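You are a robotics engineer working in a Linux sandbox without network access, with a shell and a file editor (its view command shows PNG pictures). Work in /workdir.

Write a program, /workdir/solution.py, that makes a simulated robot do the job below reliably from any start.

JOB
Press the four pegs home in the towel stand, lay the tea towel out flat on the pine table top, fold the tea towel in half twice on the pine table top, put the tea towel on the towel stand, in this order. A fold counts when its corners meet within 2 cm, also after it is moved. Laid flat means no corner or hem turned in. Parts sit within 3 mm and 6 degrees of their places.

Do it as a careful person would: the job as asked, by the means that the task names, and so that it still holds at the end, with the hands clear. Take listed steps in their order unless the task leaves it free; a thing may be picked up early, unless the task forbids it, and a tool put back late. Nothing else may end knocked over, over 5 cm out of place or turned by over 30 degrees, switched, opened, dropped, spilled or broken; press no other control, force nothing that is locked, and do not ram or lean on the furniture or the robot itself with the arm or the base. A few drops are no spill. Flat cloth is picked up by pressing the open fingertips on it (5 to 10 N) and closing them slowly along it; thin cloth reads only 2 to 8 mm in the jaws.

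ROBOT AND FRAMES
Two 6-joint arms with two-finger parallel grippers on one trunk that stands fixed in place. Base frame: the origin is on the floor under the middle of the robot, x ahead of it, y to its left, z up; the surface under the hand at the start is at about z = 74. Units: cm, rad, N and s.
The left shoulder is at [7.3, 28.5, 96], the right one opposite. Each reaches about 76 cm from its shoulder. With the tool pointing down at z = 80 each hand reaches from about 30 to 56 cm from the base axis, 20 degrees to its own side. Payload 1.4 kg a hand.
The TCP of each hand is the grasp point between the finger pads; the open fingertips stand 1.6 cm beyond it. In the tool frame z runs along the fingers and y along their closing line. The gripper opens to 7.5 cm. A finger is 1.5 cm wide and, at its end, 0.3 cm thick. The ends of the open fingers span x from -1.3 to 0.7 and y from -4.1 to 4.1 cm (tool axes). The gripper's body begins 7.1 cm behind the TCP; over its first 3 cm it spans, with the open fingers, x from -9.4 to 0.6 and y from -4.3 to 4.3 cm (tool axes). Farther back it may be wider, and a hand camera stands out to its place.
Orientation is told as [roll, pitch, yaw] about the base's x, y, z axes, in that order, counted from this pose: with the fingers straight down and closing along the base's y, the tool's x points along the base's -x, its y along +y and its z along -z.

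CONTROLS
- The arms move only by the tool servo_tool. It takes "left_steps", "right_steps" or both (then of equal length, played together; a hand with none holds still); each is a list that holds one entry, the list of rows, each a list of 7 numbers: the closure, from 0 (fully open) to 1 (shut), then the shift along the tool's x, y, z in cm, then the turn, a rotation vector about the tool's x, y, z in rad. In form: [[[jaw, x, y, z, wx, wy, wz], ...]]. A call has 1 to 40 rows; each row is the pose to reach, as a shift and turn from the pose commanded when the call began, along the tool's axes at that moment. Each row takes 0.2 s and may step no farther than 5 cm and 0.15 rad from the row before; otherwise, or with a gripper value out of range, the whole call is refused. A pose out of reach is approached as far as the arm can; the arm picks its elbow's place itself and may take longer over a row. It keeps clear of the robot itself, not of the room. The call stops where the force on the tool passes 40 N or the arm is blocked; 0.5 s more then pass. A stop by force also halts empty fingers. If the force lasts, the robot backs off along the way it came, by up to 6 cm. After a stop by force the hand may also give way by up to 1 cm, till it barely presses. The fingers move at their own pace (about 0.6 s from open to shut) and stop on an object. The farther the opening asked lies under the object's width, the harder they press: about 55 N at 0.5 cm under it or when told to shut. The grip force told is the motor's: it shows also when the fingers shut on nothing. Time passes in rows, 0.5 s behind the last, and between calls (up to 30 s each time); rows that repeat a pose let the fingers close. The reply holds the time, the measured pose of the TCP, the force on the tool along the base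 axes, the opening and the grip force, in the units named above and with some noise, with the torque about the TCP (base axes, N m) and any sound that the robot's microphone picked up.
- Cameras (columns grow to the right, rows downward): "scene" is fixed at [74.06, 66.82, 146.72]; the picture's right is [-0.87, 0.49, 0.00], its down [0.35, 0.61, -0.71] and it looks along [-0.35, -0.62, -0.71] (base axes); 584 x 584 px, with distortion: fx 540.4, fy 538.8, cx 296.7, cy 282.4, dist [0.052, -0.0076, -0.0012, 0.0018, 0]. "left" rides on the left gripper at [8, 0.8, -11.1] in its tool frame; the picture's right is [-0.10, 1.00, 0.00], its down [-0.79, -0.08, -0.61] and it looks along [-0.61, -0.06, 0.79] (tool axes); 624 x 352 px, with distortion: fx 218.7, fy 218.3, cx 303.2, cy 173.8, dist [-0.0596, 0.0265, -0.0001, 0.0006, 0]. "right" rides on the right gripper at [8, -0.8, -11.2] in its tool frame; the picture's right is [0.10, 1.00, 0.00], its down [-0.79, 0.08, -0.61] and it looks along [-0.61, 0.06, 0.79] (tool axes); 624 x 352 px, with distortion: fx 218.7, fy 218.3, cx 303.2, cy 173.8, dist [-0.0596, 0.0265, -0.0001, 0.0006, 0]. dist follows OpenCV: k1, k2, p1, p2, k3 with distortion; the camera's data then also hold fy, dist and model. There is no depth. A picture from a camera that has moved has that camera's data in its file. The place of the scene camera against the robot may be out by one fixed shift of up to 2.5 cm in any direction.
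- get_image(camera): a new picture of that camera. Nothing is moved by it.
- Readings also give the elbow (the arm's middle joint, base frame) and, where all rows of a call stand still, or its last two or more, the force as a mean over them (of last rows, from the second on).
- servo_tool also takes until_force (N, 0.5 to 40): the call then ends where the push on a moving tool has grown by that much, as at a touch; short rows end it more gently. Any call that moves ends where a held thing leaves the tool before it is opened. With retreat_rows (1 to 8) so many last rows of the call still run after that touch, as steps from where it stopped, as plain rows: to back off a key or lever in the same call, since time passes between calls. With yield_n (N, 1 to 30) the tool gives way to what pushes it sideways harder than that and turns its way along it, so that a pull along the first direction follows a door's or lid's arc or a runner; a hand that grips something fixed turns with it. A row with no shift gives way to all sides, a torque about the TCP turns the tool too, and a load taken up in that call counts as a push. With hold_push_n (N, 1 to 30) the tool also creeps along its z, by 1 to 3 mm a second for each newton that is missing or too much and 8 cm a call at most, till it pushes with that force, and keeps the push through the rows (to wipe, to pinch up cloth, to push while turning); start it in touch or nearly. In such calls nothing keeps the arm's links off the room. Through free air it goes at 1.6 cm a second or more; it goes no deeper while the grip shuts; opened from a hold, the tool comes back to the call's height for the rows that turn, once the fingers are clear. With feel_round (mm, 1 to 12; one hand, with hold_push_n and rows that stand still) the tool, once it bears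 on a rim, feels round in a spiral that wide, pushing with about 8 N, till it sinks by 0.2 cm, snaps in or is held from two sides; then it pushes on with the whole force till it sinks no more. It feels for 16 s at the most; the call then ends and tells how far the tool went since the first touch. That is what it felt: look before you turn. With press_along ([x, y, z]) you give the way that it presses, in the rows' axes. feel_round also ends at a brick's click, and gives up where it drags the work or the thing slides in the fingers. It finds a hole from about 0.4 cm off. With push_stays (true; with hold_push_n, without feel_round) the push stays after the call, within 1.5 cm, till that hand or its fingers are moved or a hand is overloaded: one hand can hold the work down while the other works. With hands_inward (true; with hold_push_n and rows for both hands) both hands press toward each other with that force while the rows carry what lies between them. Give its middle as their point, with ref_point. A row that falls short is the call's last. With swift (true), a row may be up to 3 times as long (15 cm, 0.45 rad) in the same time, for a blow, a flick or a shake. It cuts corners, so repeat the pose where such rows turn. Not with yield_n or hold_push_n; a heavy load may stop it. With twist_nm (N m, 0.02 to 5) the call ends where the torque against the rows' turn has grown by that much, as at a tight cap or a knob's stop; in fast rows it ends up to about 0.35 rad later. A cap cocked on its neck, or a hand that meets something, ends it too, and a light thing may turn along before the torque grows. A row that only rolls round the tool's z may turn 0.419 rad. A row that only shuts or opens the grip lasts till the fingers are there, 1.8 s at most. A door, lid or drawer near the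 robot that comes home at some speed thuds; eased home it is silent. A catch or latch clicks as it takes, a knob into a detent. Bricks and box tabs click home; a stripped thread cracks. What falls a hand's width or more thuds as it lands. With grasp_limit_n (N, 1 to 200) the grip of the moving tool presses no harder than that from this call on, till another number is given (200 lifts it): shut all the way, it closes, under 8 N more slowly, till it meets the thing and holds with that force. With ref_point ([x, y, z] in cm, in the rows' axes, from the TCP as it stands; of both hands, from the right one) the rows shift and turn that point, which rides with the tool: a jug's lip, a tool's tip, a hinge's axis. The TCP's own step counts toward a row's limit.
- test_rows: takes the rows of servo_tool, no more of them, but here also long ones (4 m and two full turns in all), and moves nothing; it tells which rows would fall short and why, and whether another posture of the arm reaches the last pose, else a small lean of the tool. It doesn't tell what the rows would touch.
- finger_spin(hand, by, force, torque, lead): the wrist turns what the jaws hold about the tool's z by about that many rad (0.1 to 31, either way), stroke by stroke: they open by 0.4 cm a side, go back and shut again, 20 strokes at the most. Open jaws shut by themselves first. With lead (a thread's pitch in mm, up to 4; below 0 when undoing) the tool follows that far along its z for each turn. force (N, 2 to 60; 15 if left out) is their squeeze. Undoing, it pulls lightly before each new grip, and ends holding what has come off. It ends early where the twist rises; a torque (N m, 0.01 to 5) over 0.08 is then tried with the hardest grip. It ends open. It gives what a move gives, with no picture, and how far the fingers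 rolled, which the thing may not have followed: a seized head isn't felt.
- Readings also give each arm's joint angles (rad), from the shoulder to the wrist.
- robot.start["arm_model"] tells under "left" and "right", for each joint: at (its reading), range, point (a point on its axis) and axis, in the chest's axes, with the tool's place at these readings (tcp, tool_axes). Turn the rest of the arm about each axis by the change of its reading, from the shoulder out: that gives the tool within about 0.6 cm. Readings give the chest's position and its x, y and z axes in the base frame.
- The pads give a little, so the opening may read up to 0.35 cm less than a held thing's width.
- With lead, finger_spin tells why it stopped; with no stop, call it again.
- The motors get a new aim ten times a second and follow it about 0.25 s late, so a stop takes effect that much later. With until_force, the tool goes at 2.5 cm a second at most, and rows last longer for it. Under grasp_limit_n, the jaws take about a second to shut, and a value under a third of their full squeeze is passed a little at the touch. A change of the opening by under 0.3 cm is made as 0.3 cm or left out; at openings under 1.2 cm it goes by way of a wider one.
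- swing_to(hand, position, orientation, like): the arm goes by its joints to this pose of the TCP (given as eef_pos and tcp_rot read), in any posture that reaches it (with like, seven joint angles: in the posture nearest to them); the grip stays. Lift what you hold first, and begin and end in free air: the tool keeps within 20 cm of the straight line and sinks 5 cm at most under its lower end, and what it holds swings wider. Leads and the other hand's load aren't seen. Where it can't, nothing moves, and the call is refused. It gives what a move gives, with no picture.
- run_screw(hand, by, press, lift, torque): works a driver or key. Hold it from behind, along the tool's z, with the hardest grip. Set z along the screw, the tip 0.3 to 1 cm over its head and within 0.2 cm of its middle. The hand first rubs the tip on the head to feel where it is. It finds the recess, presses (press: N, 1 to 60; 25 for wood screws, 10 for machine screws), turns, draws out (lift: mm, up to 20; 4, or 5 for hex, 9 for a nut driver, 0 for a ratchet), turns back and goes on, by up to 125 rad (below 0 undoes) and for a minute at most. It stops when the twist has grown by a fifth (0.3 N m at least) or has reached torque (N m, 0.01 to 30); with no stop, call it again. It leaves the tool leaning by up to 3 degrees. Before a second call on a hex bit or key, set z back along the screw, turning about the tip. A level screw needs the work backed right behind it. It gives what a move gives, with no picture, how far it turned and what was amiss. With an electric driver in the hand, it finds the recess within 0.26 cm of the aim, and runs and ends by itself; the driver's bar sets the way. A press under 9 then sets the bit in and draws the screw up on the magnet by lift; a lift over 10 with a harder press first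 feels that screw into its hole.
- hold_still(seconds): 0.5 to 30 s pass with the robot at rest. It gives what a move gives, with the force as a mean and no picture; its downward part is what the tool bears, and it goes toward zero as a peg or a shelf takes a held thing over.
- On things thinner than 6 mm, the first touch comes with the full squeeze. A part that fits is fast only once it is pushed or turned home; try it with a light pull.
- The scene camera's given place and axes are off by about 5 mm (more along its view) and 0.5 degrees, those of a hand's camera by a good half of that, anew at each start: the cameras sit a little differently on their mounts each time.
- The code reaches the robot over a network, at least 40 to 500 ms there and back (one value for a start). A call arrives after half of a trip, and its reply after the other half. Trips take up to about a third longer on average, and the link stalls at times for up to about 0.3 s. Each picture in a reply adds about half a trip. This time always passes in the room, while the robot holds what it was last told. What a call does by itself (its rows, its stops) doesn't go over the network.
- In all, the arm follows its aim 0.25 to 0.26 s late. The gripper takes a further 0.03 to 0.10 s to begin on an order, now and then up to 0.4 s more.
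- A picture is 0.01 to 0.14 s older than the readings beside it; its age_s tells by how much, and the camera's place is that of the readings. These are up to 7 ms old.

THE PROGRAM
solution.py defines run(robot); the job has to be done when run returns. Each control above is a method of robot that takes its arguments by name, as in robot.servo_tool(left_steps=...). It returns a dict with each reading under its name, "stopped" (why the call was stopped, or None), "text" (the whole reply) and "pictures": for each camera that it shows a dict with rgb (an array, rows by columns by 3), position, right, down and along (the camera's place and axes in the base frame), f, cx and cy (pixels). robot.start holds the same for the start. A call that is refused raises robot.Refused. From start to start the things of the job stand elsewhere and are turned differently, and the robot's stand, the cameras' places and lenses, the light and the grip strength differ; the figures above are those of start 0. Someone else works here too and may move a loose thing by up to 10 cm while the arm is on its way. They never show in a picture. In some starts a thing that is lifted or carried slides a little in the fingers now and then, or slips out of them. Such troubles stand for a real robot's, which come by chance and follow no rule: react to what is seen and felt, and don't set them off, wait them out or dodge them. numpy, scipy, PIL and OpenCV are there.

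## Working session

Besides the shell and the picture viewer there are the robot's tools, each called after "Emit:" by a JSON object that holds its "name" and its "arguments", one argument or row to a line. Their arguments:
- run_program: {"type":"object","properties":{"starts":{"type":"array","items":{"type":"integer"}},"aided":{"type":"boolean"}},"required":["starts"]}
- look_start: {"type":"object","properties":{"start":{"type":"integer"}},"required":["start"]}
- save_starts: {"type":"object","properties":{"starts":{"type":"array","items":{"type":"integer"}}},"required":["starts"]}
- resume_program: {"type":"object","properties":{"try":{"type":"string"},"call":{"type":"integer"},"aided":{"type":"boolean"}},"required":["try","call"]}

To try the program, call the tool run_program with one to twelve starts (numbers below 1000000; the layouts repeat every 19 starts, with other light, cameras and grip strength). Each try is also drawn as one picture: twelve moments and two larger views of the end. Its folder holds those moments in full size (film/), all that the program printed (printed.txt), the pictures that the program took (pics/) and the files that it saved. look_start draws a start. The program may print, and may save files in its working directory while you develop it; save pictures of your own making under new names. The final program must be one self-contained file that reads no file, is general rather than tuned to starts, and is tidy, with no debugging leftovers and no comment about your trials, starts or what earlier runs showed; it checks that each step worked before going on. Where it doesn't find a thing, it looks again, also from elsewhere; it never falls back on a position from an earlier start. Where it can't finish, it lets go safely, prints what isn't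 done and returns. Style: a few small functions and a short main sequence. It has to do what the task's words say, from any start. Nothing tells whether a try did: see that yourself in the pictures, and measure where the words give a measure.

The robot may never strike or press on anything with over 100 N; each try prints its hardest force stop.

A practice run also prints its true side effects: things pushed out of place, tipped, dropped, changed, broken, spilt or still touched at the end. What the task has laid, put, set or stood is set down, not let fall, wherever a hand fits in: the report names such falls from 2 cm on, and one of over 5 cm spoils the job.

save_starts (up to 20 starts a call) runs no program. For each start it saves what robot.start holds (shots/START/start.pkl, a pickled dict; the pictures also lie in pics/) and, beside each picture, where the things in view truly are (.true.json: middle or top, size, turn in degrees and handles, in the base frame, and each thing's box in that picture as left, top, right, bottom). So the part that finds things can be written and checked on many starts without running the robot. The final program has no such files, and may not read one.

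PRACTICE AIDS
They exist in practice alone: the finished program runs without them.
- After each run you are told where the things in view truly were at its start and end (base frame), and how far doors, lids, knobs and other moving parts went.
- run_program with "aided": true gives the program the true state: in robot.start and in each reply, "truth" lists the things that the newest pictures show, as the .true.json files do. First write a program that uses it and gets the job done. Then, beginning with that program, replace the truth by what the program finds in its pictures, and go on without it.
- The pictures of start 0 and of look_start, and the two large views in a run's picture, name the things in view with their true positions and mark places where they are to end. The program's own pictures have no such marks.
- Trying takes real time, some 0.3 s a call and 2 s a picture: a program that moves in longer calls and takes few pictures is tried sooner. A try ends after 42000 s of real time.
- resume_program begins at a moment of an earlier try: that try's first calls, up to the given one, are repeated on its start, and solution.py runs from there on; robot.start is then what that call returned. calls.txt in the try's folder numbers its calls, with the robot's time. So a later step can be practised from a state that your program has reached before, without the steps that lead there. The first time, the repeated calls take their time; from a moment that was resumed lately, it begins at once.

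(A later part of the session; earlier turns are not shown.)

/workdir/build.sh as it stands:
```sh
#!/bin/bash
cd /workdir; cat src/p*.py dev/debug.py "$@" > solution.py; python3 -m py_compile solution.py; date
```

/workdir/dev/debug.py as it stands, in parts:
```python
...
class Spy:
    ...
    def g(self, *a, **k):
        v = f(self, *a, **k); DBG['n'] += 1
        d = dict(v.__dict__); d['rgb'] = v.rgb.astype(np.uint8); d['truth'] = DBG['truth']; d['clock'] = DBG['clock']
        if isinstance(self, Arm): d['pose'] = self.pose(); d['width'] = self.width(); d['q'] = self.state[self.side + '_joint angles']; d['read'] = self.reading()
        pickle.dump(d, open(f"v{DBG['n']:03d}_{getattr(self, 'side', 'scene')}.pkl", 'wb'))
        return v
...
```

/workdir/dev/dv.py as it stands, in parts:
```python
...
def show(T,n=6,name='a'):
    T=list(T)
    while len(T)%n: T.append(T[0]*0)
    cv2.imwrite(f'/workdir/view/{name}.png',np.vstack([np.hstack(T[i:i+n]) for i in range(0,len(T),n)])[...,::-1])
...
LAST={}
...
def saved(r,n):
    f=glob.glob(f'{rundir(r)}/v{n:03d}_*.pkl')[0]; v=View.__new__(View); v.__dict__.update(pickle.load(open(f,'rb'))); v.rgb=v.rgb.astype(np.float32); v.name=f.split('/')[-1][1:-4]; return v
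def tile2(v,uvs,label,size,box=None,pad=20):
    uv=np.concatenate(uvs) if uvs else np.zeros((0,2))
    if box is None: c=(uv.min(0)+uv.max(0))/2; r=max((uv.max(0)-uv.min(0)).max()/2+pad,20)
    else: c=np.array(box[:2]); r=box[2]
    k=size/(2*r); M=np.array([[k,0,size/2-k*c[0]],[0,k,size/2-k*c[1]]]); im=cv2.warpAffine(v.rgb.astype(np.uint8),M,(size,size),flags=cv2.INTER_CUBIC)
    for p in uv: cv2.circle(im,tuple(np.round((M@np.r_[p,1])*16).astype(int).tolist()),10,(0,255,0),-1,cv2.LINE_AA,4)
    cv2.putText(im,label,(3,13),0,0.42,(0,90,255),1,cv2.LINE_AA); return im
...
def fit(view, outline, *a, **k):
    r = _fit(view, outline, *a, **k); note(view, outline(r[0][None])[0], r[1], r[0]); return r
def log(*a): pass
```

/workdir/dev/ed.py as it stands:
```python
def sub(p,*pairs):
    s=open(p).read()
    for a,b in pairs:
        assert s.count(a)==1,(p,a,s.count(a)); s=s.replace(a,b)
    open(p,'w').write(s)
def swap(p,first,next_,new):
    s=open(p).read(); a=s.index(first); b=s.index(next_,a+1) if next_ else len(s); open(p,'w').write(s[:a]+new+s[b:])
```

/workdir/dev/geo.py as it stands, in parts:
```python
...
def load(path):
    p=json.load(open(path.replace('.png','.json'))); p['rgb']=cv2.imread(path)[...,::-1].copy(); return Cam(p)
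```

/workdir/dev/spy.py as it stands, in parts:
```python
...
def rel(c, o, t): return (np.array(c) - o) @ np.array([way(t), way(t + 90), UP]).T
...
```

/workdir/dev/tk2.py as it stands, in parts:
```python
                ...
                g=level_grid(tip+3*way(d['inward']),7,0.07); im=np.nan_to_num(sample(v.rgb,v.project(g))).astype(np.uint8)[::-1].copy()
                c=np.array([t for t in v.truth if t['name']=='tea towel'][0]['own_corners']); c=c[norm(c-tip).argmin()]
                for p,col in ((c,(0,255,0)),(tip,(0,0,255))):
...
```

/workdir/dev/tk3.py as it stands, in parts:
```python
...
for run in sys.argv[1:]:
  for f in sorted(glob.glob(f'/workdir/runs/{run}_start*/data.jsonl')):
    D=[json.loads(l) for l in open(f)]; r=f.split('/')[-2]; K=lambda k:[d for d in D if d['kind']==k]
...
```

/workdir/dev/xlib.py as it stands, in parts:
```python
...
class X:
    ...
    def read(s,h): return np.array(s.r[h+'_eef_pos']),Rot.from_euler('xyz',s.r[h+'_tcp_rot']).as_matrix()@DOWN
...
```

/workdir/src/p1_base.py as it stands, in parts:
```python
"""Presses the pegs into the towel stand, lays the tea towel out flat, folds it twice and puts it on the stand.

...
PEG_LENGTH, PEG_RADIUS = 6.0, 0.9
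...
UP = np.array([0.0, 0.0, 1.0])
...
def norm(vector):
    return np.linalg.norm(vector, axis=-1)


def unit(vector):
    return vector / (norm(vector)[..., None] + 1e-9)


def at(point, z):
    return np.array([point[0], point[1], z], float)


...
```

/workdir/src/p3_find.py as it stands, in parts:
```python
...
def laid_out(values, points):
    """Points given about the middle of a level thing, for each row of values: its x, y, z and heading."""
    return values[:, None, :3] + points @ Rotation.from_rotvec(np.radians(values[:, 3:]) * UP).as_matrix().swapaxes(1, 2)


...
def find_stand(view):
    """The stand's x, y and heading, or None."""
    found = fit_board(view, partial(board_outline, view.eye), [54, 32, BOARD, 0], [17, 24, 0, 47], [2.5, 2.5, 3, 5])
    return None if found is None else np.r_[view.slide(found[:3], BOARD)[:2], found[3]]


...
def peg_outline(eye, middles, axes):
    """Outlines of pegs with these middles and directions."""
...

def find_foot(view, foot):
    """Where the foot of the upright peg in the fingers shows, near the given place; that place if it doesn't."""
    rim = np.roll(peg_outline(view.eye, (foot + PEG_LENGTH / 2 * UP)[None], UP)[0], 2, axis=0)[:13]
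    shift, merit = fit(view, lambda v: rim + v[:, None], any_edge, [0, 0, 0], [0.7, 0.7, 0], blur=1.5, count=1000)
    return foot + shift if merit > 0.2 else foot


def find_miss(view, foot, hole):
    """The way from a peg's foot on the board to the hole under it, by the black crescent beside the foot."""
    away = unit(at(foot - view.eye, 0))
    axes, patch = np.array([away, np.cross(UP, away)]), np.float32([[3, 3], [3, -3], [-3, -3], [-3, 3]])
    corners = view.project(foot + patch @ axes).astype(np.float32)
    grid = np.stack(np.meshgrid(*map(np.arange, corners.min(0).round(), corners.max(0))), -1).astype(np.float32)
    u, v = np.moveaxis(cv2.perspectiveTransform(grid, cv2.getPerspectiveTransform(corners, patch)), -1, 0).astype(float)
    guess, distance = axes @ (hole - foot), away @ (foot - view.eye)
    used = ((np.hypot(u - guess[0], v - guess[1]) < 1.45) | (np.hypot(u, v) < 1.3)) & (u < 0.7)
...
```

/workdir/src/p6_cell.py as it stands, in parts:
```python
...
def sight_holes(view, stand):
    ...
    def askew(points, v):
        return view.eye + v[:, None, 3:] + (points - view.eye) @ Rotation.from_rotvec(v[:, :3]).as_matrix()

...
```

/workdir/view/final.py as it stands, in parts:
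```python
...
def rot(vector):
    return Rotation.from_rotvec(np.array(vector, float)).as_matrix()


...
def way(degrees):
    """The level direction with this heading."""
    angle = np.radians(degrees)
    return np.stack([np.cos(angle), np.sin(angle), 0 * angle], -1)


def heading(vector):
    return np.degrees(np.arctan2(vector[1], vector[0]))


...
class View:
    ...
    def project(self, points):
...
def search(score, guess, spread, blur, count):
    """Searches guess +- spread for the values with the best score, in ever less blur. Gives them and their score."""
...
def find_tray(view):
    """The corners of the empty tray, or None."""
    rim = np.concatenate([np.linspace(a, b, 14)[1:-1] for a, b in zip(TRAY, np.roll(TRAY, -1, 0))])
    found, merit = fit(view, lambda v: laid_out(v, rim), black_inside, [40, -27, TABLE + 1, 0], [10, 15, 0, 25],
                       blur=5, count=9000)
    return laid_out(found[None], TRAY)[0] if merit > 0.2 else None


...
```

View /workdir/view/a.png

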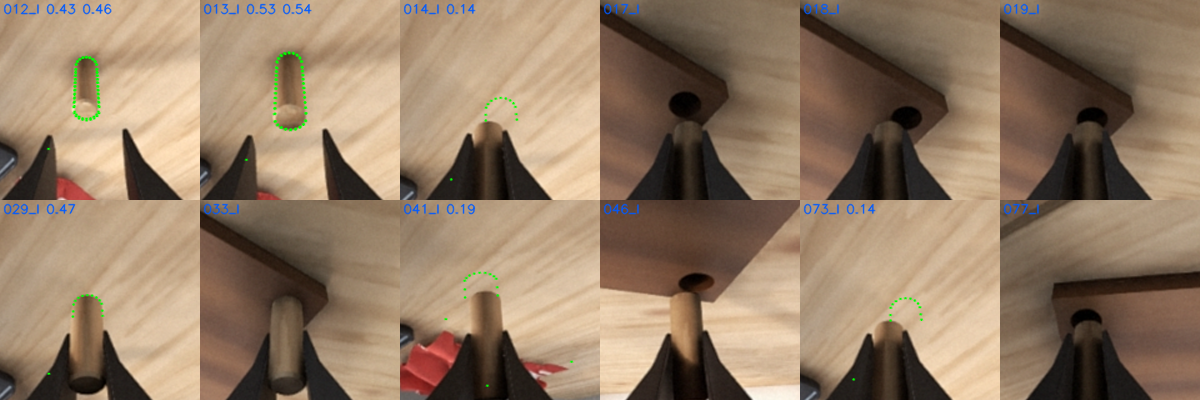

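```bash
cd /workdir; cat > dev/ff.py <<'EOF'
# ff.py RUN...: the held peg's foot, old search against the new one
exec(open('/workdir/dev/dv.py').read())
def new(view, foot, L=1.8):
    rim = np.roll(peg_outline(view.eye, (foot + PEG_LENGTH / 2 * UP)[None], UP)[0], 2, axis=0)[:13]
    away = unit(at(foot - view.eye, 0)); axes = np.array([away, np.cross(UP, away)])
    s, merit = fit(view, lambda v: rim + (v @ axes)[:, None], any_edge, [0, 0], [L, 0.7], blur=1.5, count=2000)
    return s, merit
R=[];T=[]
for run in sys.argv[1:]:
  for d in sorted(glob.glob(f'/workdir/runs/{run}_start*')):
    r=d.split('/')[-1]
    for l in open(d+'/log.txt'):
        if ' held [' not in l: continue
        n=int(re.search(r' p(\d+)',l)[1]); drop=np.array(eval(re.search(r'held (\[.*?\])',l)[1])); v=saved(r,n); p,Rr=v.pose; foot=p+Rr@drop
        F=[x for x in pickle.load(open(d+'/fits.pk','rb')) if x[0]==n][-1]
        prior=foot-F[3] if F[2]>0.2 else foot
        s,m=new(v,prior); away=unit(at(prior-v.eye,0)); old=np.array([away,np.cross(UP,away)])@F[3]
        R.append((F[2],m,*old,*s))
        if norm(old-s)>0.2 or m<0.25:
            T.append(tile2(v,[v.project(LAST['o'])],'%s %d %.2f>%.2f'%(r[9:],n,F[2],m),150,(*v.project(prior),45))); print(r,n,old,s)
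R=np.array(R); print(len(R),R.mean(0),R.std(0),np.percentile(R[:,1],[1,5,25]),np.percentile(R[:,4],[0,1,5,95,99,100])); show(T[:48],8)
EOF
python3 dev/ff.py 119 120 121 123 124 125 126 | tail -40
```

```text
119_start144 14 [0.99 0.06] [1.3 0.3]
119_start145 14 [ 0.77 -0.18] [ 1.03 -0.33]
119_start145 56 [ 0.33 -0.38] [ 1.1  -0.41]
119_start147 14 [ 0.77 -0.18] [ 1.36 -0.29]
120_start157 14 [ 0.54 -0.14] [ 1.17 -0.2 ]
120_start157 40 [ 0.7  -0.09] [ 1.56 -0.1 ]
120_start157 54 [-0.32  0.43] [ 1.2  -0.05]
120_start164 31 [0.37 0.09] [1.02 0.7 ]
120_start164 58 [0.47 0.13] [0.82 0.7 ]
120_start165 30 [0.99 0.06] [1.25 0.03]
120_start166 14 [0.76 0.27] [1.59 0.3 ]
121_start169 38 [0.93 0.03] [ 1.22 -0.04]
121_start176 37 [ 0.82 -0.12] [ 1.01 -0.24]
123_start180 14 [0.98 0.05] [ 1.34 -0.02]
123_start180 39 [0.99 0.07] [ 1.19 -0.02]
123_start181 39 [0.85 0.19] [1.04 0.29]
124_start192 14 [ 0.84 -0.1 ] [ 1.12 -0.24]
124_start192 27 [ 0.64 -0.24] [ 0.62 -0.25]
124_start192 39 [ 0.8  -0.15] [ 1.14 -0.27]
124_start192 52 [-0.22  0.55] [-0.25  0.54]
124_start199 14 [0.99 0.06] [1.26 0.02]
124_start202 38 [ 0.7  -0.26] [ 1.19 -0.34]
125_start209 14 [0.5  0.07] [0.27 0.04]
125_start211 14 [0.95 0.02] [ 1.8  -0.11]
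125_start211 34 [0.95 0.02] [ 1.32 -0.08]
125_start211 46 [0.9  0.14] [ 0.96 -0.06]
125_start211 58 [ 0.16 -0.06] [ 1.63 -0.1 ]
125_start211 78 [0.93 0.  ] [ 1.2  -0.07]
125_start211 91 [0.99 0.08] [ 1.12 -0.08]
126_start221 14 [0.99 0.08] [1.26 0.02]
126_start221 40 [0.97 0.06] [1.45 0.03]
126_start222 14 [-0.14  0.49] [ 1.55 -0.39]
126_start222 41 [ 0.16 -0.49] [ 1.76 -0.28]
126_start222 61 [ 0.9  -0.03] [ 1.13 -0.3 ]
126_start222 73 [-0.11  0.77] [ 1.58 -0.19]
126_start222 100 [ 0.59 -0.04] [ 1.63 -0.27]
126_start225 32 [0.76 0.01] [ 1.05 -0.21]
126_start226 14 [ 0.77 -0.18] [ 0.95 -0.28]
338 [ 0.54  0.57  0.5   0.    0.56 -0.01] [0.15 0.14 0.28 0.2  0.37 0.21] [0.21 0.33 0.48] [-0.32 -0.25  0.01  1.21  1.61  1.8 ]
```

View /workdir/view/a.png

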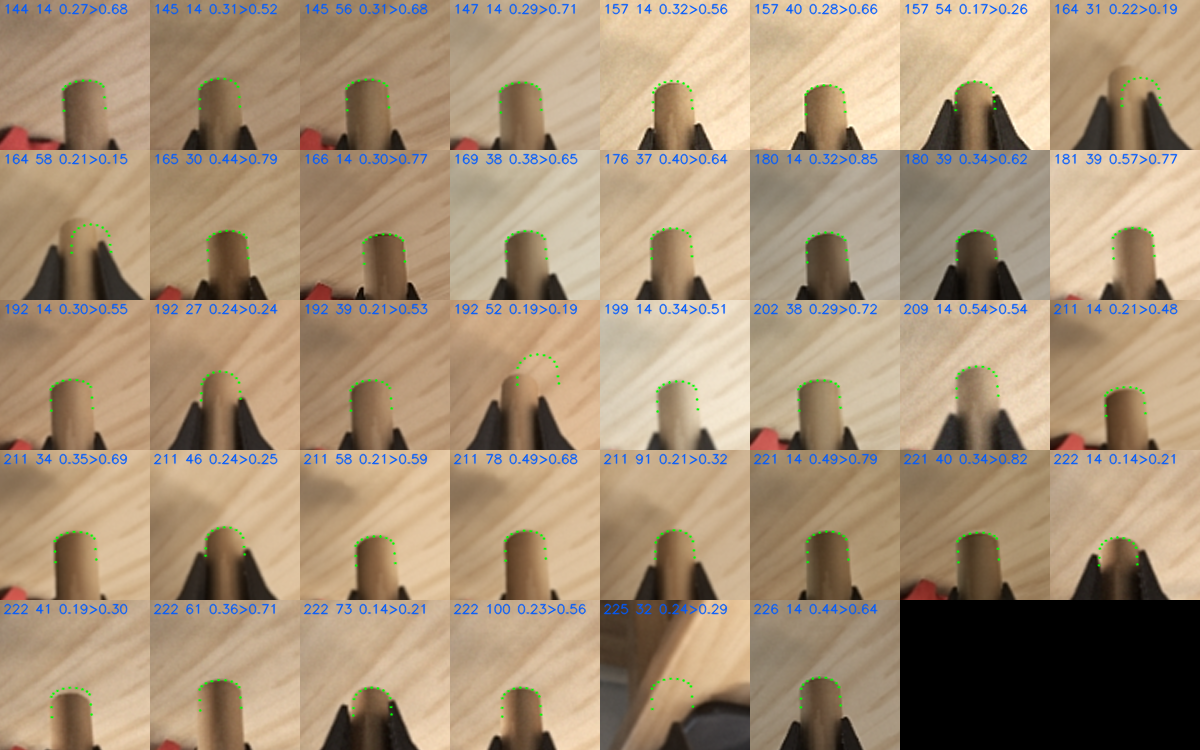

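```bash
cd /workdir; cat > /tmp/e.py <<'EOF'
exec(open('dev/ed.py').read())
swap('src/p3_find.py','def find_foot','def find_miss','''def find_foot(view, foot):
    """Where the foot of the upright peg in the fingers shows, near the given place; its likely place if it doesn't."""
    rim = np.roll(peg_outline(view.eye, (foot + PEG_LENGTH / 2 * UP)[None], UP)[0], 2, axis=0)[:13]
    axes, likely = way(heading(foot - view.eye) + np.array([0, 90])), [0.7, 0]
    shift, merit = fit(view, lambda v: rim + (v @ axes)[:, None], any_edge, likely, [1.3, 0.5], blur=1.5, count=2000)
    return foot + (shift if merit > 0.2 else likely) @ axes


''')
sub('src/p3_find.py',('''    return values[:, None, :3] + points @ Rotation.from_rotvec(np.radians(values[:, 3:]) * UP).as_matrix().swapaxes(1, 2)
''','''    return values[:, None, :3] + points @ rot(-np.radians(values[:, 3:]) * UP)
'''))
sub('src/p6_cell.py',('@ Rotation.from_rotvec(v[:, :3]).as_matrix()','@ rot(v[:, :3])'))
EOF
python3 /tmp/e.py; python3 dev/final.py; cat > /tmp/v.py <<'EOF'
exec(open('/workdir/dev/dv.py').read())
v=saved('126_start222',14); p,R=v.pose; f=p+R@[-0.02,-0.01,3.57]; print(R.T@(find_foot(v,f)-p))
for s in (216,219,222,227):
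    r=f'126_start{s}'; v=saved(r,1); print(find_stand(v),[t for t in v.truth if t['name']=='towel stand'][0]['yaw'])
    D=[json.loads(l) for l in open(f'/workdir/runs/{r}/data.jsonl')]; d=[d for d in D if d['kind']=='tray'][0]; v=saved(r,d['n']); t=find_tray(v); print(t.mean(0),heading(t[0]-t[1]),[(t['centre'],t['yaw']) for t in v.truth if t['name']=='peg tray'])
EOF
python3 /tmp/v.py; python3 dev/su.py 126 | grep "^22[34]"; python3 dev/cr3.py 126; grep -h "landed" runs/126_start*/log.txt | grep False | cut -c1-120;  grep "RETRY\|GAVE\|!!" runs/126_start22[34]/log.txt | cut -c1-170
```

```text
big find_miss 30
big shake_out 26
1528 lines ['log(']
[-1.52 -0.53  3.82]
[48.33 38.65 16.24] -74.0
[ 36.44 -31.9   75.  ] -2.534225772616267 [([37.0, -31.3, 74.6], -94.0)]
[50.83 28.84 14.97] -75.0
[ 36.84 -27.71  75.  ] 3.4939442132379077 [([37.2, -27.4, 74.6], -87.0)]
[ 50.4   25.77 -21.28] -111.0
[ 36.84 -27.97  75.  ] -1.7199654218286506 [([36.8, -27.6, 74.6], -92.0)]
[52.44 36.99 22.1 ] -68.0
[ 37.77 -29.42  75.  ] 1.7610738001649626 [([37.7, -28.7, 74.6], -89.0)]
223 w0.17 z[-1.7] w0.17 z[-1.5] F33.7/39.2 w0.15 z[-1.5] w0.17 z[-1.3] AD[-0.3 -0.3 0.1] BC[0.7 0.2 0.9] w0.25 z[-2.7 -2.5] AD[-0.1 -0.3 0.2] BC[0.7 0.2 0.8] w0.25 z[-3.2 -3.0] f2 1.1 [[0.5 -0.3 0.4] [-0.0 0.1 -0.1] [0.0 -0.1 0.1] [-0.1 0.5 0.3]] i1.1 w0.40 z[-2.5 -1.9 -2.2 -2.3] i1.1 w0.40 z[-2.8 -2.3 -2.3 -2.4] i1.5 END 1.5 [-0.6 -0.8]
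224 w0.14 z[-1.5] w0.18 z[-1.7] F33.5/39.5 w0.16 z[-1.6] w0.18 z[-1.7] AD[-0.1 -0.9 0.5] BC[1.4 0.2 0.3] w0.25 z[-1.7 -2.1] f2 2.8 [[0.9 -0.7 0.4] [-0.0 1.4 0.0] [0.0 -1.4 0.0] [0.1 -0.5 0.2]] i2.7 w0.32 z[-2.2 1.4 -2.5 -2.5] i2.0 w0.35 z[-1.8 -0.4 -2.2 -2.2] i2.2 END 2.2 [2.5 -0.7]
     look: Lb  Ax  Az  Ay  Bx Bz | rel: Lb Ax Az Dmove| f1 Lb AD | pressed Lb AD sum | f2
216  20.3  11.8  13.4  -1.5  10.4  13.0 |  18.4   2.0   3.2   1.9  -1.5 |   0.1 |  19.0  -0.1  38.2 |   0.2
217  19.5  11.5  13.7  -1.3  10.2  13.0 |  18.3   2.8   3.3   1.7  -1.3 |   0.3 |  18.9  -0.0  37.9 |  -0.5
218  18.8  11.7  13.3  -1.0   9.8  13.8 |  18.4   2.3   3.1   1.5  -1.2 |   0.3 |  18.4  -0.3  37.2 |  -1.0
219  20.5  12.4  13.6  -1.6  11.6  12.7 |  19.0   2.7   3.1   0.9  -1.6 |   0.6 |  19.5   0.3  38.7 |   0.1
221  19.9  12.4  13.8  -1.6  10.2  12.9 |  18.4   2.7   3.4   1.0  -1.1 |  -0.2 |  18.1  -0.8  36.9 |  -1.4
222  20.2  12.5  13.1  -0.7  11.2  12.7 |  18.6   3.1   2.9   1.0  -0.9 |   0.6 |  18.9  -0.3  38.1 |  -0.1
223  19.6  13.0  13.2  -2.1  12.4  13.5 |  17.8   3.1   2.8   0.9  -2.7 |   0.2 |  18.9  -0.3  38.0 |  -0.9
224  20.2  12.2  13.3  -1.6  10.5  12.6 |  19.3   2.4   3.3   1.1  -2.1 |   0.0 |  19.5  -0.1  39.0 |  -0.2
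226  20.3  13.2  13.1  -1.0  11.0  13.2 |  18.4   2.9   2.8   1.0  -1.6 |  -0.0 |  18.9  -0.3  38.2 |  -0.8
227  20.5  13.1  12.8  -2.2  12.5  12.6 |  18.5   2.4   2.8   0.9  -3.4 |   0.3 |  19.3   0.0  38.6 |   0.0
[19.97 12.39 13.33 -1.45 10.98 13.   18.51  2.64  3.07  1.19 -1.74  0.21 18.93 -0.2  38.07 -0.45]
[0.52 0.57 0.29 0.44 0.88 0.38 0.38 0.35 0.22 0.35 0.75 0.25 0.42 0.27 0.6  0.49]
12 [ 0.64  0.18 -0.36 -0.25  0.47 -0.54  0.54 -0.12 -0.25 -0.15 -0.49  0.43  1.    0.88  0.98  0.83]
14 [ 0.71  0.29 -0.42 -0.25  0.49 -0.6   0.57 -0.06 -0.26 -0.24 -0.5   0.31  0.98  0.76  1.    0.77]
15 [ 0.64 -0.09 -0.28 -0.09  0.3  -0.61  0.46 -0.33 -0.12  0.15 -0.24  0.56  0.83  0.8   0.77  1.  ]
 571.9 c441 p113 landed True False [-3.31, -1.85, 0.0] -1.18
runs/126_start223/log.txt:  78.5 c62 p18   !! servo_tool snap None
runs/126_start223/log.txt: 141.7 c112 p30   !! servo_tool snap None
runs/126_start223/log.txt: 203.7 c162 p42   !! servo_tool snap None
runs/126_start223/log.txt: 268.8 c216 p55   !! servo_tool snap None
runs/126_start223/log.txt: 637.3 c499 p125 RETRY left behind [2.83, 2.27, 0.0]
runs/126_start223/log.txt: 804.1 c635 p160 RETRY left behind [3.3, 0.2, 0.0]
runs/126_start224/log.txt:  99.4 c72 p20   !! servo_tool snap None
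runs/126_start224/log.txt: 165.7 c123 p32   !! servo_tool snap None
runs/126_start224/log.txt: 229.8 c174 p44   !! servo_tool snap None
runs/126_start224/log.txt: 295.3 c227 p57   !! servo_tool snap None
runs/126_start224/log.txt: 690.5 c516 p130   !! servo_tool None stopped in row 4 (left hand): the held thing left the tool; the commanded pose is now the measured one
runs/126_start224/log.txt: 795.6 c600 p155 RETRY left behind [1.23, 2.96, 0.0]
```

```bash
cd /workdir; cat > dev/cr5.py <<'EOF'
# cr5.py RUN...: the right end of fold 1
exec(open('/workdir/dev/dv.py').read())
def TT(r,n):
    T=[t for t in saved(r,n).truth or [] if t['name']=='tea towel']; return T[0] if T else None
X=[]
print('     rollL rollR | look Lb_r | rel: Bx By Bz Cmove lagR lagL | f1 BC Lb_r Lb_l | pressed BC Lb_r sum | f2 BC AD')
for run in sys.argv[1:]:
  for f in sorted(glob.glob(f'/workdir/runs/{run}_start*/data.jsonl')):
    D=[json.loads(l) for l in open(f)]; r=f.split('/')[-2]; K=lambda k:[d for d in D if d['kind']==k]
    if not K('fold2'): continue
    L=open(f.replace('data.jsonl','log.txt')).read(); ro=[float(x) for x in re.search(r'rolled (\S+) (\S+)',L).groups()]
    lag=[np.array(eval(re.search('lag '+s+r' (\[.*?\])',L[L.index('rolled'):])[1])) for s in ('right','left')]
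    f1=K('fold1')[0]; t=f1['course']; M=np.array([way(t),way(t+90),UP]).T
    cs=[d for d in K('corner') if d['n']<f1['n']][-2:]; rel=[d for d in K('release') if d['side']=='left' and d['n']<f1['n']][-1]
    F=[d for d in K('face') if d['n']>f1['n']][0]; f2=np.array(K('fold2')[0]['miss'])
    def st(n):
        T=TT(r,n); c=np.array(T['own_corners']); rim=np.array(T['corners']); e=np.cross(UP,unit(at(c[2]-c[3],0)))
        return (rim[(rim@way(t-45)).argmax()]-c[2])@e,(rim[(rim@way(t+45)).argmax()]-c[3])@e,(c[1]-c[2])@M,c
    a=st(cs[0]['n']); b=st(rel['n']); g=st(f1['n']); h=st([d for d in K('corner') if d['n']<F['n']][-1]['n'])
    row=[*ro,a[0],*b[2],(b[3][2]-a[3][2])@way(t),lag[0]@way(t),lag[1]@way(t),g[2][0],g[0],g[1],h[2][0],h[0],2*h[0]-h[2][0],(f2[1]-f2[2])[1],(f2[0]-f2[3])[1]]
    print(r[9:],' '.join('%5.1f'%x+(' |' if i in(1,2,8,11,14) else '') for i,x in enumerate(row))); X.append(row)
X=np.array(X); print(X.mean(0)); print(X.std(0))
for j in (-2,-1): print(j,np.array([np.corrcoef(x,X[:,j])[0,1] for x in X.T]))
EOF
python3 dev/cr5.py 124 125 126
```

```text
     rollL rollR | look Lb_r | rel: Bx By Bz Cmove lagR lagL | f1 BC Lb_r Lb_l | pressed BC Lb_r sum | f2 BC AD
192  14.8  13.7 |  19.6 |   1.4   0.7   3.3  -1.8  -0.3   0.3 |   0.4  19.7  18.6 |   0.8  19.7  38.7 |   0.1  -0.4
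193  14.8  13.8 |  19.8 |   1.5   0.3   3.2  -1.8  -0.5   0.3 |   0.3  19.8  18.5 |   0.4  19.8  39.3 |  -0.6  -1.8
194  14.8  13.6 |  21.1 |   2.6   0.9   2.5  -2.7  -0.4   0.4 |   1.4  19.7  17.0 |   1.4  19.7  38.0 |   1.0  -1.0
195  14.8  13.9 |  19.7 |   2.9   0.8   2.9  -3.4  -0.7   1.3 |   0.3  19.6  18.6 |   0.3  19.6  39.0 |  -0.6  -0.5
196  14.7  13.9 |  19.8 |   0.7   1.3   2.9  -1.3  -0.2   0.4 |   0.1  19.7  18.5 |   0.2  19.8  39.3 |  -0.3  -1.5
197  14.9  13.7 |  16.8 |   1.6  -0.0   2.9  -3.5  -0.8   1.0 |  -1.1  16.3  18.5 |  -1.1  16.4  33.8 |   0.8  -0.8
198  14.9  13.8 |  20.7 |   4.5   1.2   2.9  -4.4  -0.8   0.3 |   6.9  17.9  18.2 |   7.1  18.1  29.1 |  -0.6  -0.7
199  14.9  13.9 |  20.6 |   3.5   0.7   3.0  -3.5  -0.4   0.2 |   0.8  19.6  18.9 |   1.0  19.8  38.6 |   0.3  -0.2
200  14.9  13.9 |  19.7 |   0.8   0.8   3.0  -1.0  -0.3   0.4 |   0.2  19.6  18.5 |   0.2  19.7  39.2 |   0.2  -1.4
201  14.7  13.7 |  19.7 |   1.2   1.2   2.6  -1.7  -0.1   0.3 |   0.3  19.7  18.6 |   0.6  19.7  38.9 |  -0.5  -0.2
202  14.8  13.5 |  19.8 |   1.5   0.8   3.0  -1.5  -0.4   0.5 |   0.4  19.8  18.4 |   0.4  19.8  39.2 |  -0.0  -1.0
203  14.9  13.7 |  22.9 |   1.8   0.5   2.6  -2.0  -0.4   0.4 |   1.0  19.6  15.4 |   1.2  19.6  38.1 |   0.3  -1.0
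204  14.8  13.0 |  19.7 |   2.4   1.0   2.8  -1.1  -0.2  -0.0 |   1.9  20.1  18.6 |   2.1  20.4  38.6 |   3.0   0.6
205  14.9  12.9 |  19.7 |   2.4   0.7   2.6  -0.9  -0.4   0.3 |   1.1  19.8  18.9 |   1.2  19.8  38.4 |   0.5  -0.4
206  14.7  13.2 |  19.7 |   4.0   1.1   3.2  -2.7  -0.3   0.2 |   1.8  19.7  18.6 |   1.9  19.7  37.6 |   0.2  -0.6
207  14.8  13.2 |  21.3 |   3.8   1.1   3.3  -2.0  -0.2   0.4 |   1.6  19.8  18.5 |   2.0  19.8  37.6 |   0.7  -0.8
208  14.8  12.9 |  19.3 |   2.5   1.0   3.2  -1.2  -0.1   0.1 |   1.3  19.7  18.6 |   1.5  19.8  38.2 |   0.3  -0.4
209  14.7  12.9 |  19.7 |   5.2   0.9   3.0  -3.5  -0.5   0.2 |   2.5  19.7  19.2 |   2.5  19.8  37.1 |   0.9   0.0
210  14.5  12.8 |  19.8 |   4.5   0.1   3.1  -2.9  -0.3   0.5 |   3.6  19.7  18.6 |   3.4  19.8  36.1 |   0.1  -1.0
211  14.8  13.0 |  20.4 |   4.0   1.0   2.8  -2.2  -0.5   0.4 |   1.3  19.7  18.9 |   1.4  19.8  38.2 |   0.1  -0.3
212  15.0  12.9 |  21.1 |   4.2   0.7   2.8  -2.8  -0.4   0.3 |   1.8  19.7  18.5 |   1.9  19.7  37.5 |   0.3  -0.8
213  14.9  12.9 |  19.6 |   2.5   0.9   3.1  -0.6  -0.4   0.5 |   1.2  19.8  18.9 |   1.4  19.8  38.2 |   0.0  -0.6
214  14.7  12.8 |  19.8 |   2.7   0.9   3.0  -0.9  -0.1   0.4 |   1.8  19.7  19.1 |   2.0  20.1  38.3 |   1.4  -0.1
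215  14.7  13.1 |  20.4 |   2.6   0.8   3.0  -1.2  -0.2   0.3 |   1.9  20.1  19.0 |   2.1  20.2  38.4 |   2.2  -0.0
216  14.9  12.9 |  19.8 |   1.0   0.9   3.0  -1.5  -0.2   0.6 |   0.3  19.9  18.5 |   0.1  19.8  39.4 |  -0.3   0.2
217  14.7  13.0 |  19.4 |   1.2   0.8   3.2  -1.3  -0.6   0.5 |   0.1  19.8  18.5 |   0.1  19.7  39.3 |  -0.5  -0.5
218  14.8  13.1 |  18.6 |   1.4   1.1   3.5  -1.2  -0.5   0.3 |   0.7  19.8  18.6 |   0.5  19.7  38.9 |  -0.0  -1.0
219  14.9  13.0 |  19.8 |   1.5   0.8   2.9  -1.6  -0.5   0.3 |   0.8  19.8  19.1 |   0.8  19.7  38.6 |   0.0   0.1
221  14.7  13.0 |  19.5 |   0.9   0.8   2.9  -1.1  -0.5   0.3 |   0.3  19.7  18.6 |   0.2  19.8  39.3 |  -0.4  -1.4
222  14.8  12.9 |  19.8 |   1.7   0.9   2.8  -0.9  -0.3   0.3 |   0.9  19.7  18.7 |   0.9  19.8  38.7 |   0.8  -0.1
223  14.8  12.9 |  20.3 |   2.8   1.2   3.3  -2.7  -0.2   0.4 |   0.7  19.6  18.6 |   0.7  19.8  38.9 |   0.1  -0.9
224  14.9  12.8 |  19.7 |   2.0   1.3   3.2  -2.1  -0.3   0.2 |   1.2  19.8  19.2 |   1.5  19.8  38.1 |   2.8  -0.2
226  14.7  13.0 |  19.6 |   1.3   1.1   3.5  -1.6  -0.4   0.3 |   0.3  19.7  18.6 |   0.3  19.7  39.0 |  -0.5  -0.8
227  14.7  12.7 |  19.8 |   3.3   1.2   2.6  -3.4  -0.4   0.4 |   1.4  19.7  19.0 |   1.4  19.7  38.1 |  -0.2   0.0
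[14.8  13.24 19.91  2.41  0.87  2.99 -2.   -0.38  0.38  1.17 19.59 18.54  1.24 19.65 38.05  0.34 -0.57]
[0.1  0.4  0.91 1.21 0.3  0.25 0.96 0.18 0.22 1.31 0.66 0.65 1.33 0.66 1.88 0.87 0.52]
-2 [-0.01 -0.29  0.03  0.15  0.05 -0.1   0.14  0.38 -0.29  0.12  0.09  0.12  0.16  0.16 -0.    1.    0.48]
-1 [-0.   -0.46 -0.06  0.23  0.23 -0.19 -0.01  0.25 -0.18  0.15  0.14  0.37  0.17  0.18  0.01  0.48  1.  ]
```

```bash
cd /workdir; cat > /tmp/v.py <<'EOF'
exec(open('/workdir/dev/dv.py').read())
for run in '099 103 105 106 108 114 119 120 121 123 124 125 126'.split():
    o=[]
    for f in sorted(glob.glob(f'/workdir/runs/{run}_start*/data.jsonl')):
        D=[json.loads(l) for l in open(f)]; K=lambda k:[d for d in D if d['kind']==k]
        if not K('fold2'): continue
        f2=np.array(K('fold2')[0]['miss']); o.append('%.1f/%.1f/%.1f'%(K('fold1')[0]['BC'][0],(f2[1]-f2[2])[1],(f2[0]-f2[3])[1]))
    print(run,' '.join(o))
EOF
python3 /tmp/v.py; cat dev/f5.py; python3 dev/f5.py 126_start224 125_start204 126_start227 126_start221
```

```text
099 -0.2/-0.7/-1.6 -0.3/-17.8/-27.1 -0.2/-0.3/-2.7 0.0/-20.3/-28.5 0.5/-0.0/-1.6 0.8/1.3/0.8 0.8/1.4/-0.2 0.8/-0.0/-0.7 0.1/-0.7/-0.5 0.5/-0.2/-1.1 0.2/-0.6/-1.2
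103 0.0/-0.5/-2.4 0.3/-0.5/-1.1 0.6/1.1/-0.6
105 0.4/-0.9/-0.6 0.7/-0.2/-0.4 -0.4/-2.0/-0.5 0.4/-0.3/-1.3 0.2/-0.1/-0.3 0.9/0.2/-1.0 0.8/1.0/0.5 0.6/-0.1/-1.8 1.1/1.9/0.8 -0.7/-1.1/-1.7
106 0.7/-0.1/-0.3 0.2/-0.3/-1.5 1.0/0.6/-0.2 0.9/-0.8/-0.7 0.2/-0.4/-0.4 1.0/0.1/0.0 1.5/1.9/-0.0 -0.0/-0.5/-1.6 0.6/-26.1/-13.3 -0.2/-0.8/-1.3
108 0.2/-0.9/-0.0 0.5/0.2/-0.8 0.3/-0.1/-1.3 0.8/-0.2/0.2 1.3/2.5/-2.8 1.2/1.4/0.6 0.6/-0.1/-0.8 0.8/0.0/0.1 1.6/1.2/-0.4
114 0.8/0.3/-0.8 1.0/0.6/-1.3 1.1/0.2/-1.7 -0.2/-0.6/-1.0 -0.4/-0.0/-1.4 0.1/-0.4/-1.1 0.7/-0.3/-0.7 -1.2/-0.9/-0.9 0.3/-0.3/-0.3 0.8/0.9/-0.1
119 1.1/1.5/-0.0 1.0/0.0/-0.9 0.4/0.2/-0.4 1.5/2.7/1.0 0.5/1.1/-0.5 0.3/-0.2/-0.8 1.1/-0.2/0.1 0.2/-0.1/-0.5 1.4/1.8/0.4 0.8/0.3/0.9 0.7/0.5/0.2
120 0.8/0.8/-0.7 0.0/0.5/-0.8 0.2/-0.1/-1.2 1.2/0.3/-0.3 -0.9/-0.4/-0.8 0.7/-0.2/-2.0 0.3/0.4/-0.2 0.4/-0.5/-0.2 0.1/-0.3/-1.3 0.0/-0.0/-1.2 0.9/0.7/-0.0 0.8/-0.0/-0.4
121 0.6/-0.2/-2.1 0.1/-0.4/0.0 1.0/-0.5/-0.7 0.3/0.1/-0.1 0.9/0.0/-0.5 1.0/0.1/-0.0 0.4/0.8/-0.1 0.3/-0.5/-1.7 1.0/0.1/-1.0 0.8/0.2/0.4 0.2/-0.7/0.4 0.0/0.0/-1.1
123 0.3/-0.7/-0.7 0.7/0.4/-0.4 0.8/0.3/0.1 0.0/-0.9/0.8 0.2/-0.6/1.9 0.8/0.3/-1.0 0.8/1.1/0.2 -0.2/-3.8/1.8 1.3/0.4/0.2 0.4/0.4/1.1 0.9/0.4/0.3
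124 0.4/0.1/-0.4 0.3/-0.6/-1.8 1.4/1.0/-1.0 0.3/-0.6/-0.5 0.1/-0.3/-1.5 -1.1/0.8/-0.8 6.9/-0.6/-0.7 0.8/0.3/-0.2 0.2/0.2/-1.4 0.3/-0.5/-0.2 0.4/-0.0/-1.0 1.0/0.3/-1.0
125 1.9/3.0/0.6 1.1/0.5/-0.4 1.8/0.2/-0.6 1.6/0.7/-0.8 1.3/0.3/-0.4 2.5/0.9/0.0 3.6/0.1/-1.0 1.3/0.1/-0.3 1.8/0.3/-0.8 1.2/0.0/-0.6 1.8/1.4/-0.1 1.9/2.2/-0.0
126 0.3/-0.3/0.2 0.1/-0.5/-0.5 0.7/-0.0/-1.0 0.8/0.0/0.1 0.3/-0.4/-1.4 0.9/0.8/-0.1 0.7/0.1/-0.9 1.2/2.8/-0.2 0.3/-0.5/-0.8 1.4/-0.2/0.0
# f5.py RUN_startS... : pictures at the look, at the release and after fold 1
exec(open('/workdir/dev/dv.py').read())
T=[]
for r in sys.argv[1:]:
    D=[json.loads(l) for l in open(f'/workdir/runs/{r}/data.jsonl')]; K=lambda k:[d for d in D if d['kind']==k]
    f1=K('fold1')[0]; cs=[d for d in K('corner') if d['n']<f1['n']][-2:]; rel=[d for d in K('release') if d['n']<f1['n']][-2:]
    ns=[cs[0]['n'],rel[1]['n'],f1['n'],K('iron1')[0]['n']]
    for n in ns:
        v=saved(r,n); im=v.rgb.astype(np.uint8)
        if 'scene' in v.name:
            c=v.project(np.array([42,-2,74.])); k=1.5; M=np.array([[k,0,140-k*c[0]],[0,k,100-k*c[1]]]); im=cv2.warpAffine(im,M,(280,200),flags=cv2.INTER_CUBIC)
        else: im=cv2.resize(im,(354,200),interpolation=cv2.INTER_AREA)
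        cv2.putText(im,r[9:]+' '+v.name,(3,13),0,0.42,(0,90,255),1,cv2.LINE_AA); T.append(im)
cv2.imwrite('/workdir/view/a.png',np.vstack([np.hstack(T[i:i+4]) for i in range(0,len(T),4)])[...,::-1])
```

View /workdir/view/a.png

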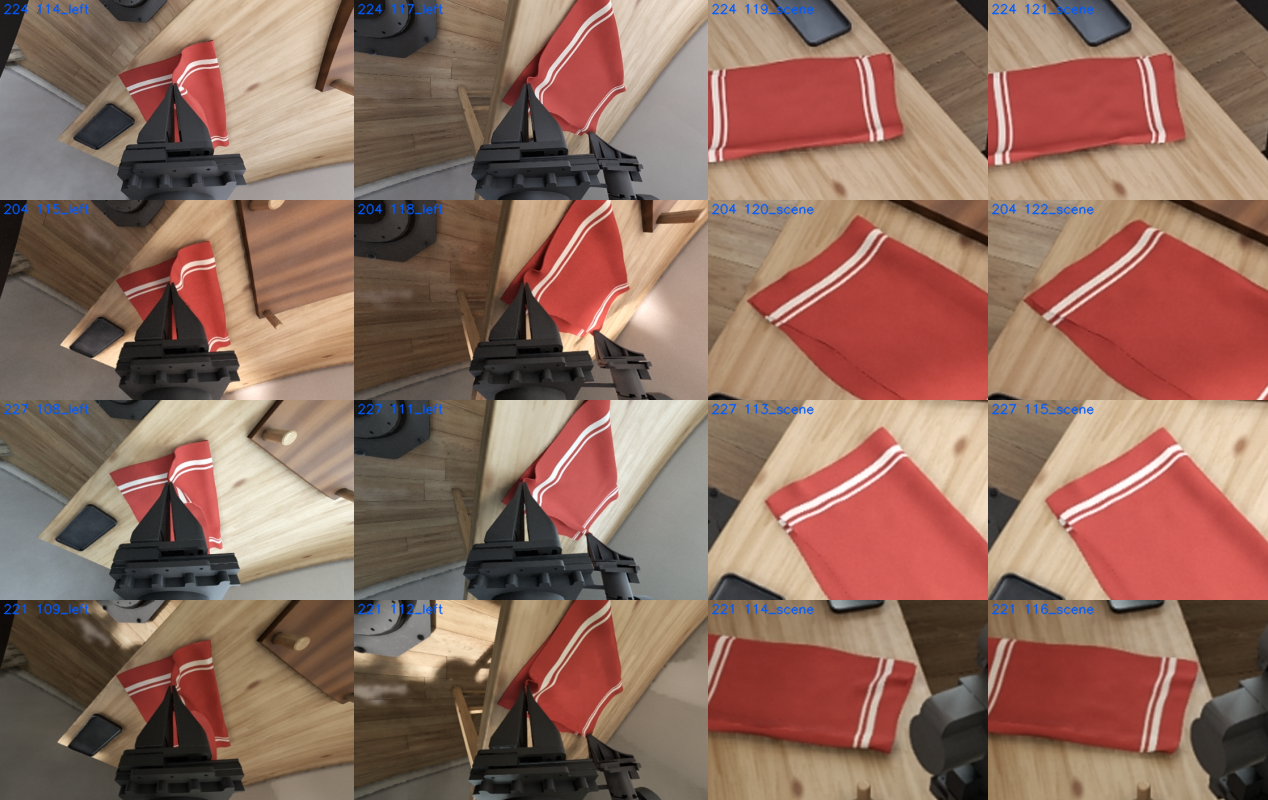

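```bash
cd /workdir; ls src; wc -l src/*; cat dev/final.py; cat dev/c.sh
```

```text
p1_base.py
p2_view.py
p3_find.py
p4_cloth.py
p5_arm.py
p6_cell.py
p7_pegs.py
p8_towel.py
p9_main.py
   93 src/p1_base.py
  102 src/p2_view.py
  150 src/p3_find.py
   95 src/p4_cloth.py
  214 src/p5_arm.py
   91 src/p6_cell.py
  237 src/p7_pegs.py
  522 src/p8_towel.py
   51 src/p9_main.py
 1555 total
import glob,re,ast,py_compile
s=''.join(open(f).read() for f in sorted(glob.glob('/workdir/src/p*.py')))
s=''.join(l for l in s.splitlines(True) if not l.lstrip().startswith('log('))
open('/workdir/view/final.py','w').write(s); t=ast.parse(s)
for i,l in enumerate(s.splitlines(),1):
    if len(l)>120: print('long',i,len(l),l.strip()[:60])
names=[n.id for n in ast.walk(t) if isinstance(n,ast.Name) and isinstance(n.ctx,ast.Load)]+[n.attr for n in ast.walk(t) if isinstance(n,ast.Attribute) and isinstance(n.ctx,ast.Load)]
for n in ast.walk(t):
    if isinstance(n,ast.FunctionDef):
        if n.name not in names and n.name not in('run','__init__'): print('unused def',n.name)
        loads={m.id for m in ast.walk(n) if isinstance(m,ast.Name) and isinstance(m.ctx,ast.Load)}
        st={m.id for m in ast.walk(n) if isinstance(m,ast.Name) and isinstance(m.ctx,ast.Store)}|{a.arg for a in n.args.args}|{m.name for m in ast.walk(n) if isinstance(m,ast.ExceptHandler) and m.name}
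        if st-loads-{'_','self'}: print('unused in',n.name,st-loads-{'_','self'})
        if n.end_lineno-n.lineno>=24: print('big',n.name,n.end_lineno-n.lineno+1)
for n in t.body:
    if isinstance(n,ast.Assign):
        for m in ast.walk(n):
            if isinstance(m,ast.Name) and isinstance(m.ctx,ast.Store) and m.id not in names: print('unused const',m.id)
print(len(s.splitlines()),'lines',[w for w in ('log(','note(','truth','pegs_near','open(') if w in s])
#!/bin/bash
# c.sh ["experiment body"]: build src + diagnostics (+ resume experiment)
cd /workdir
if [ -n "$1" ]; then sed -n '1,/^    return cell/p' dev/clib.py > dev/var.py; printf 'def experiment(robot):\n    %s\n' "$1" >> dev/var.py; ./build.sh dev/spy.py dev/var.py; else ./build.sh dev/spy.py; fi
```

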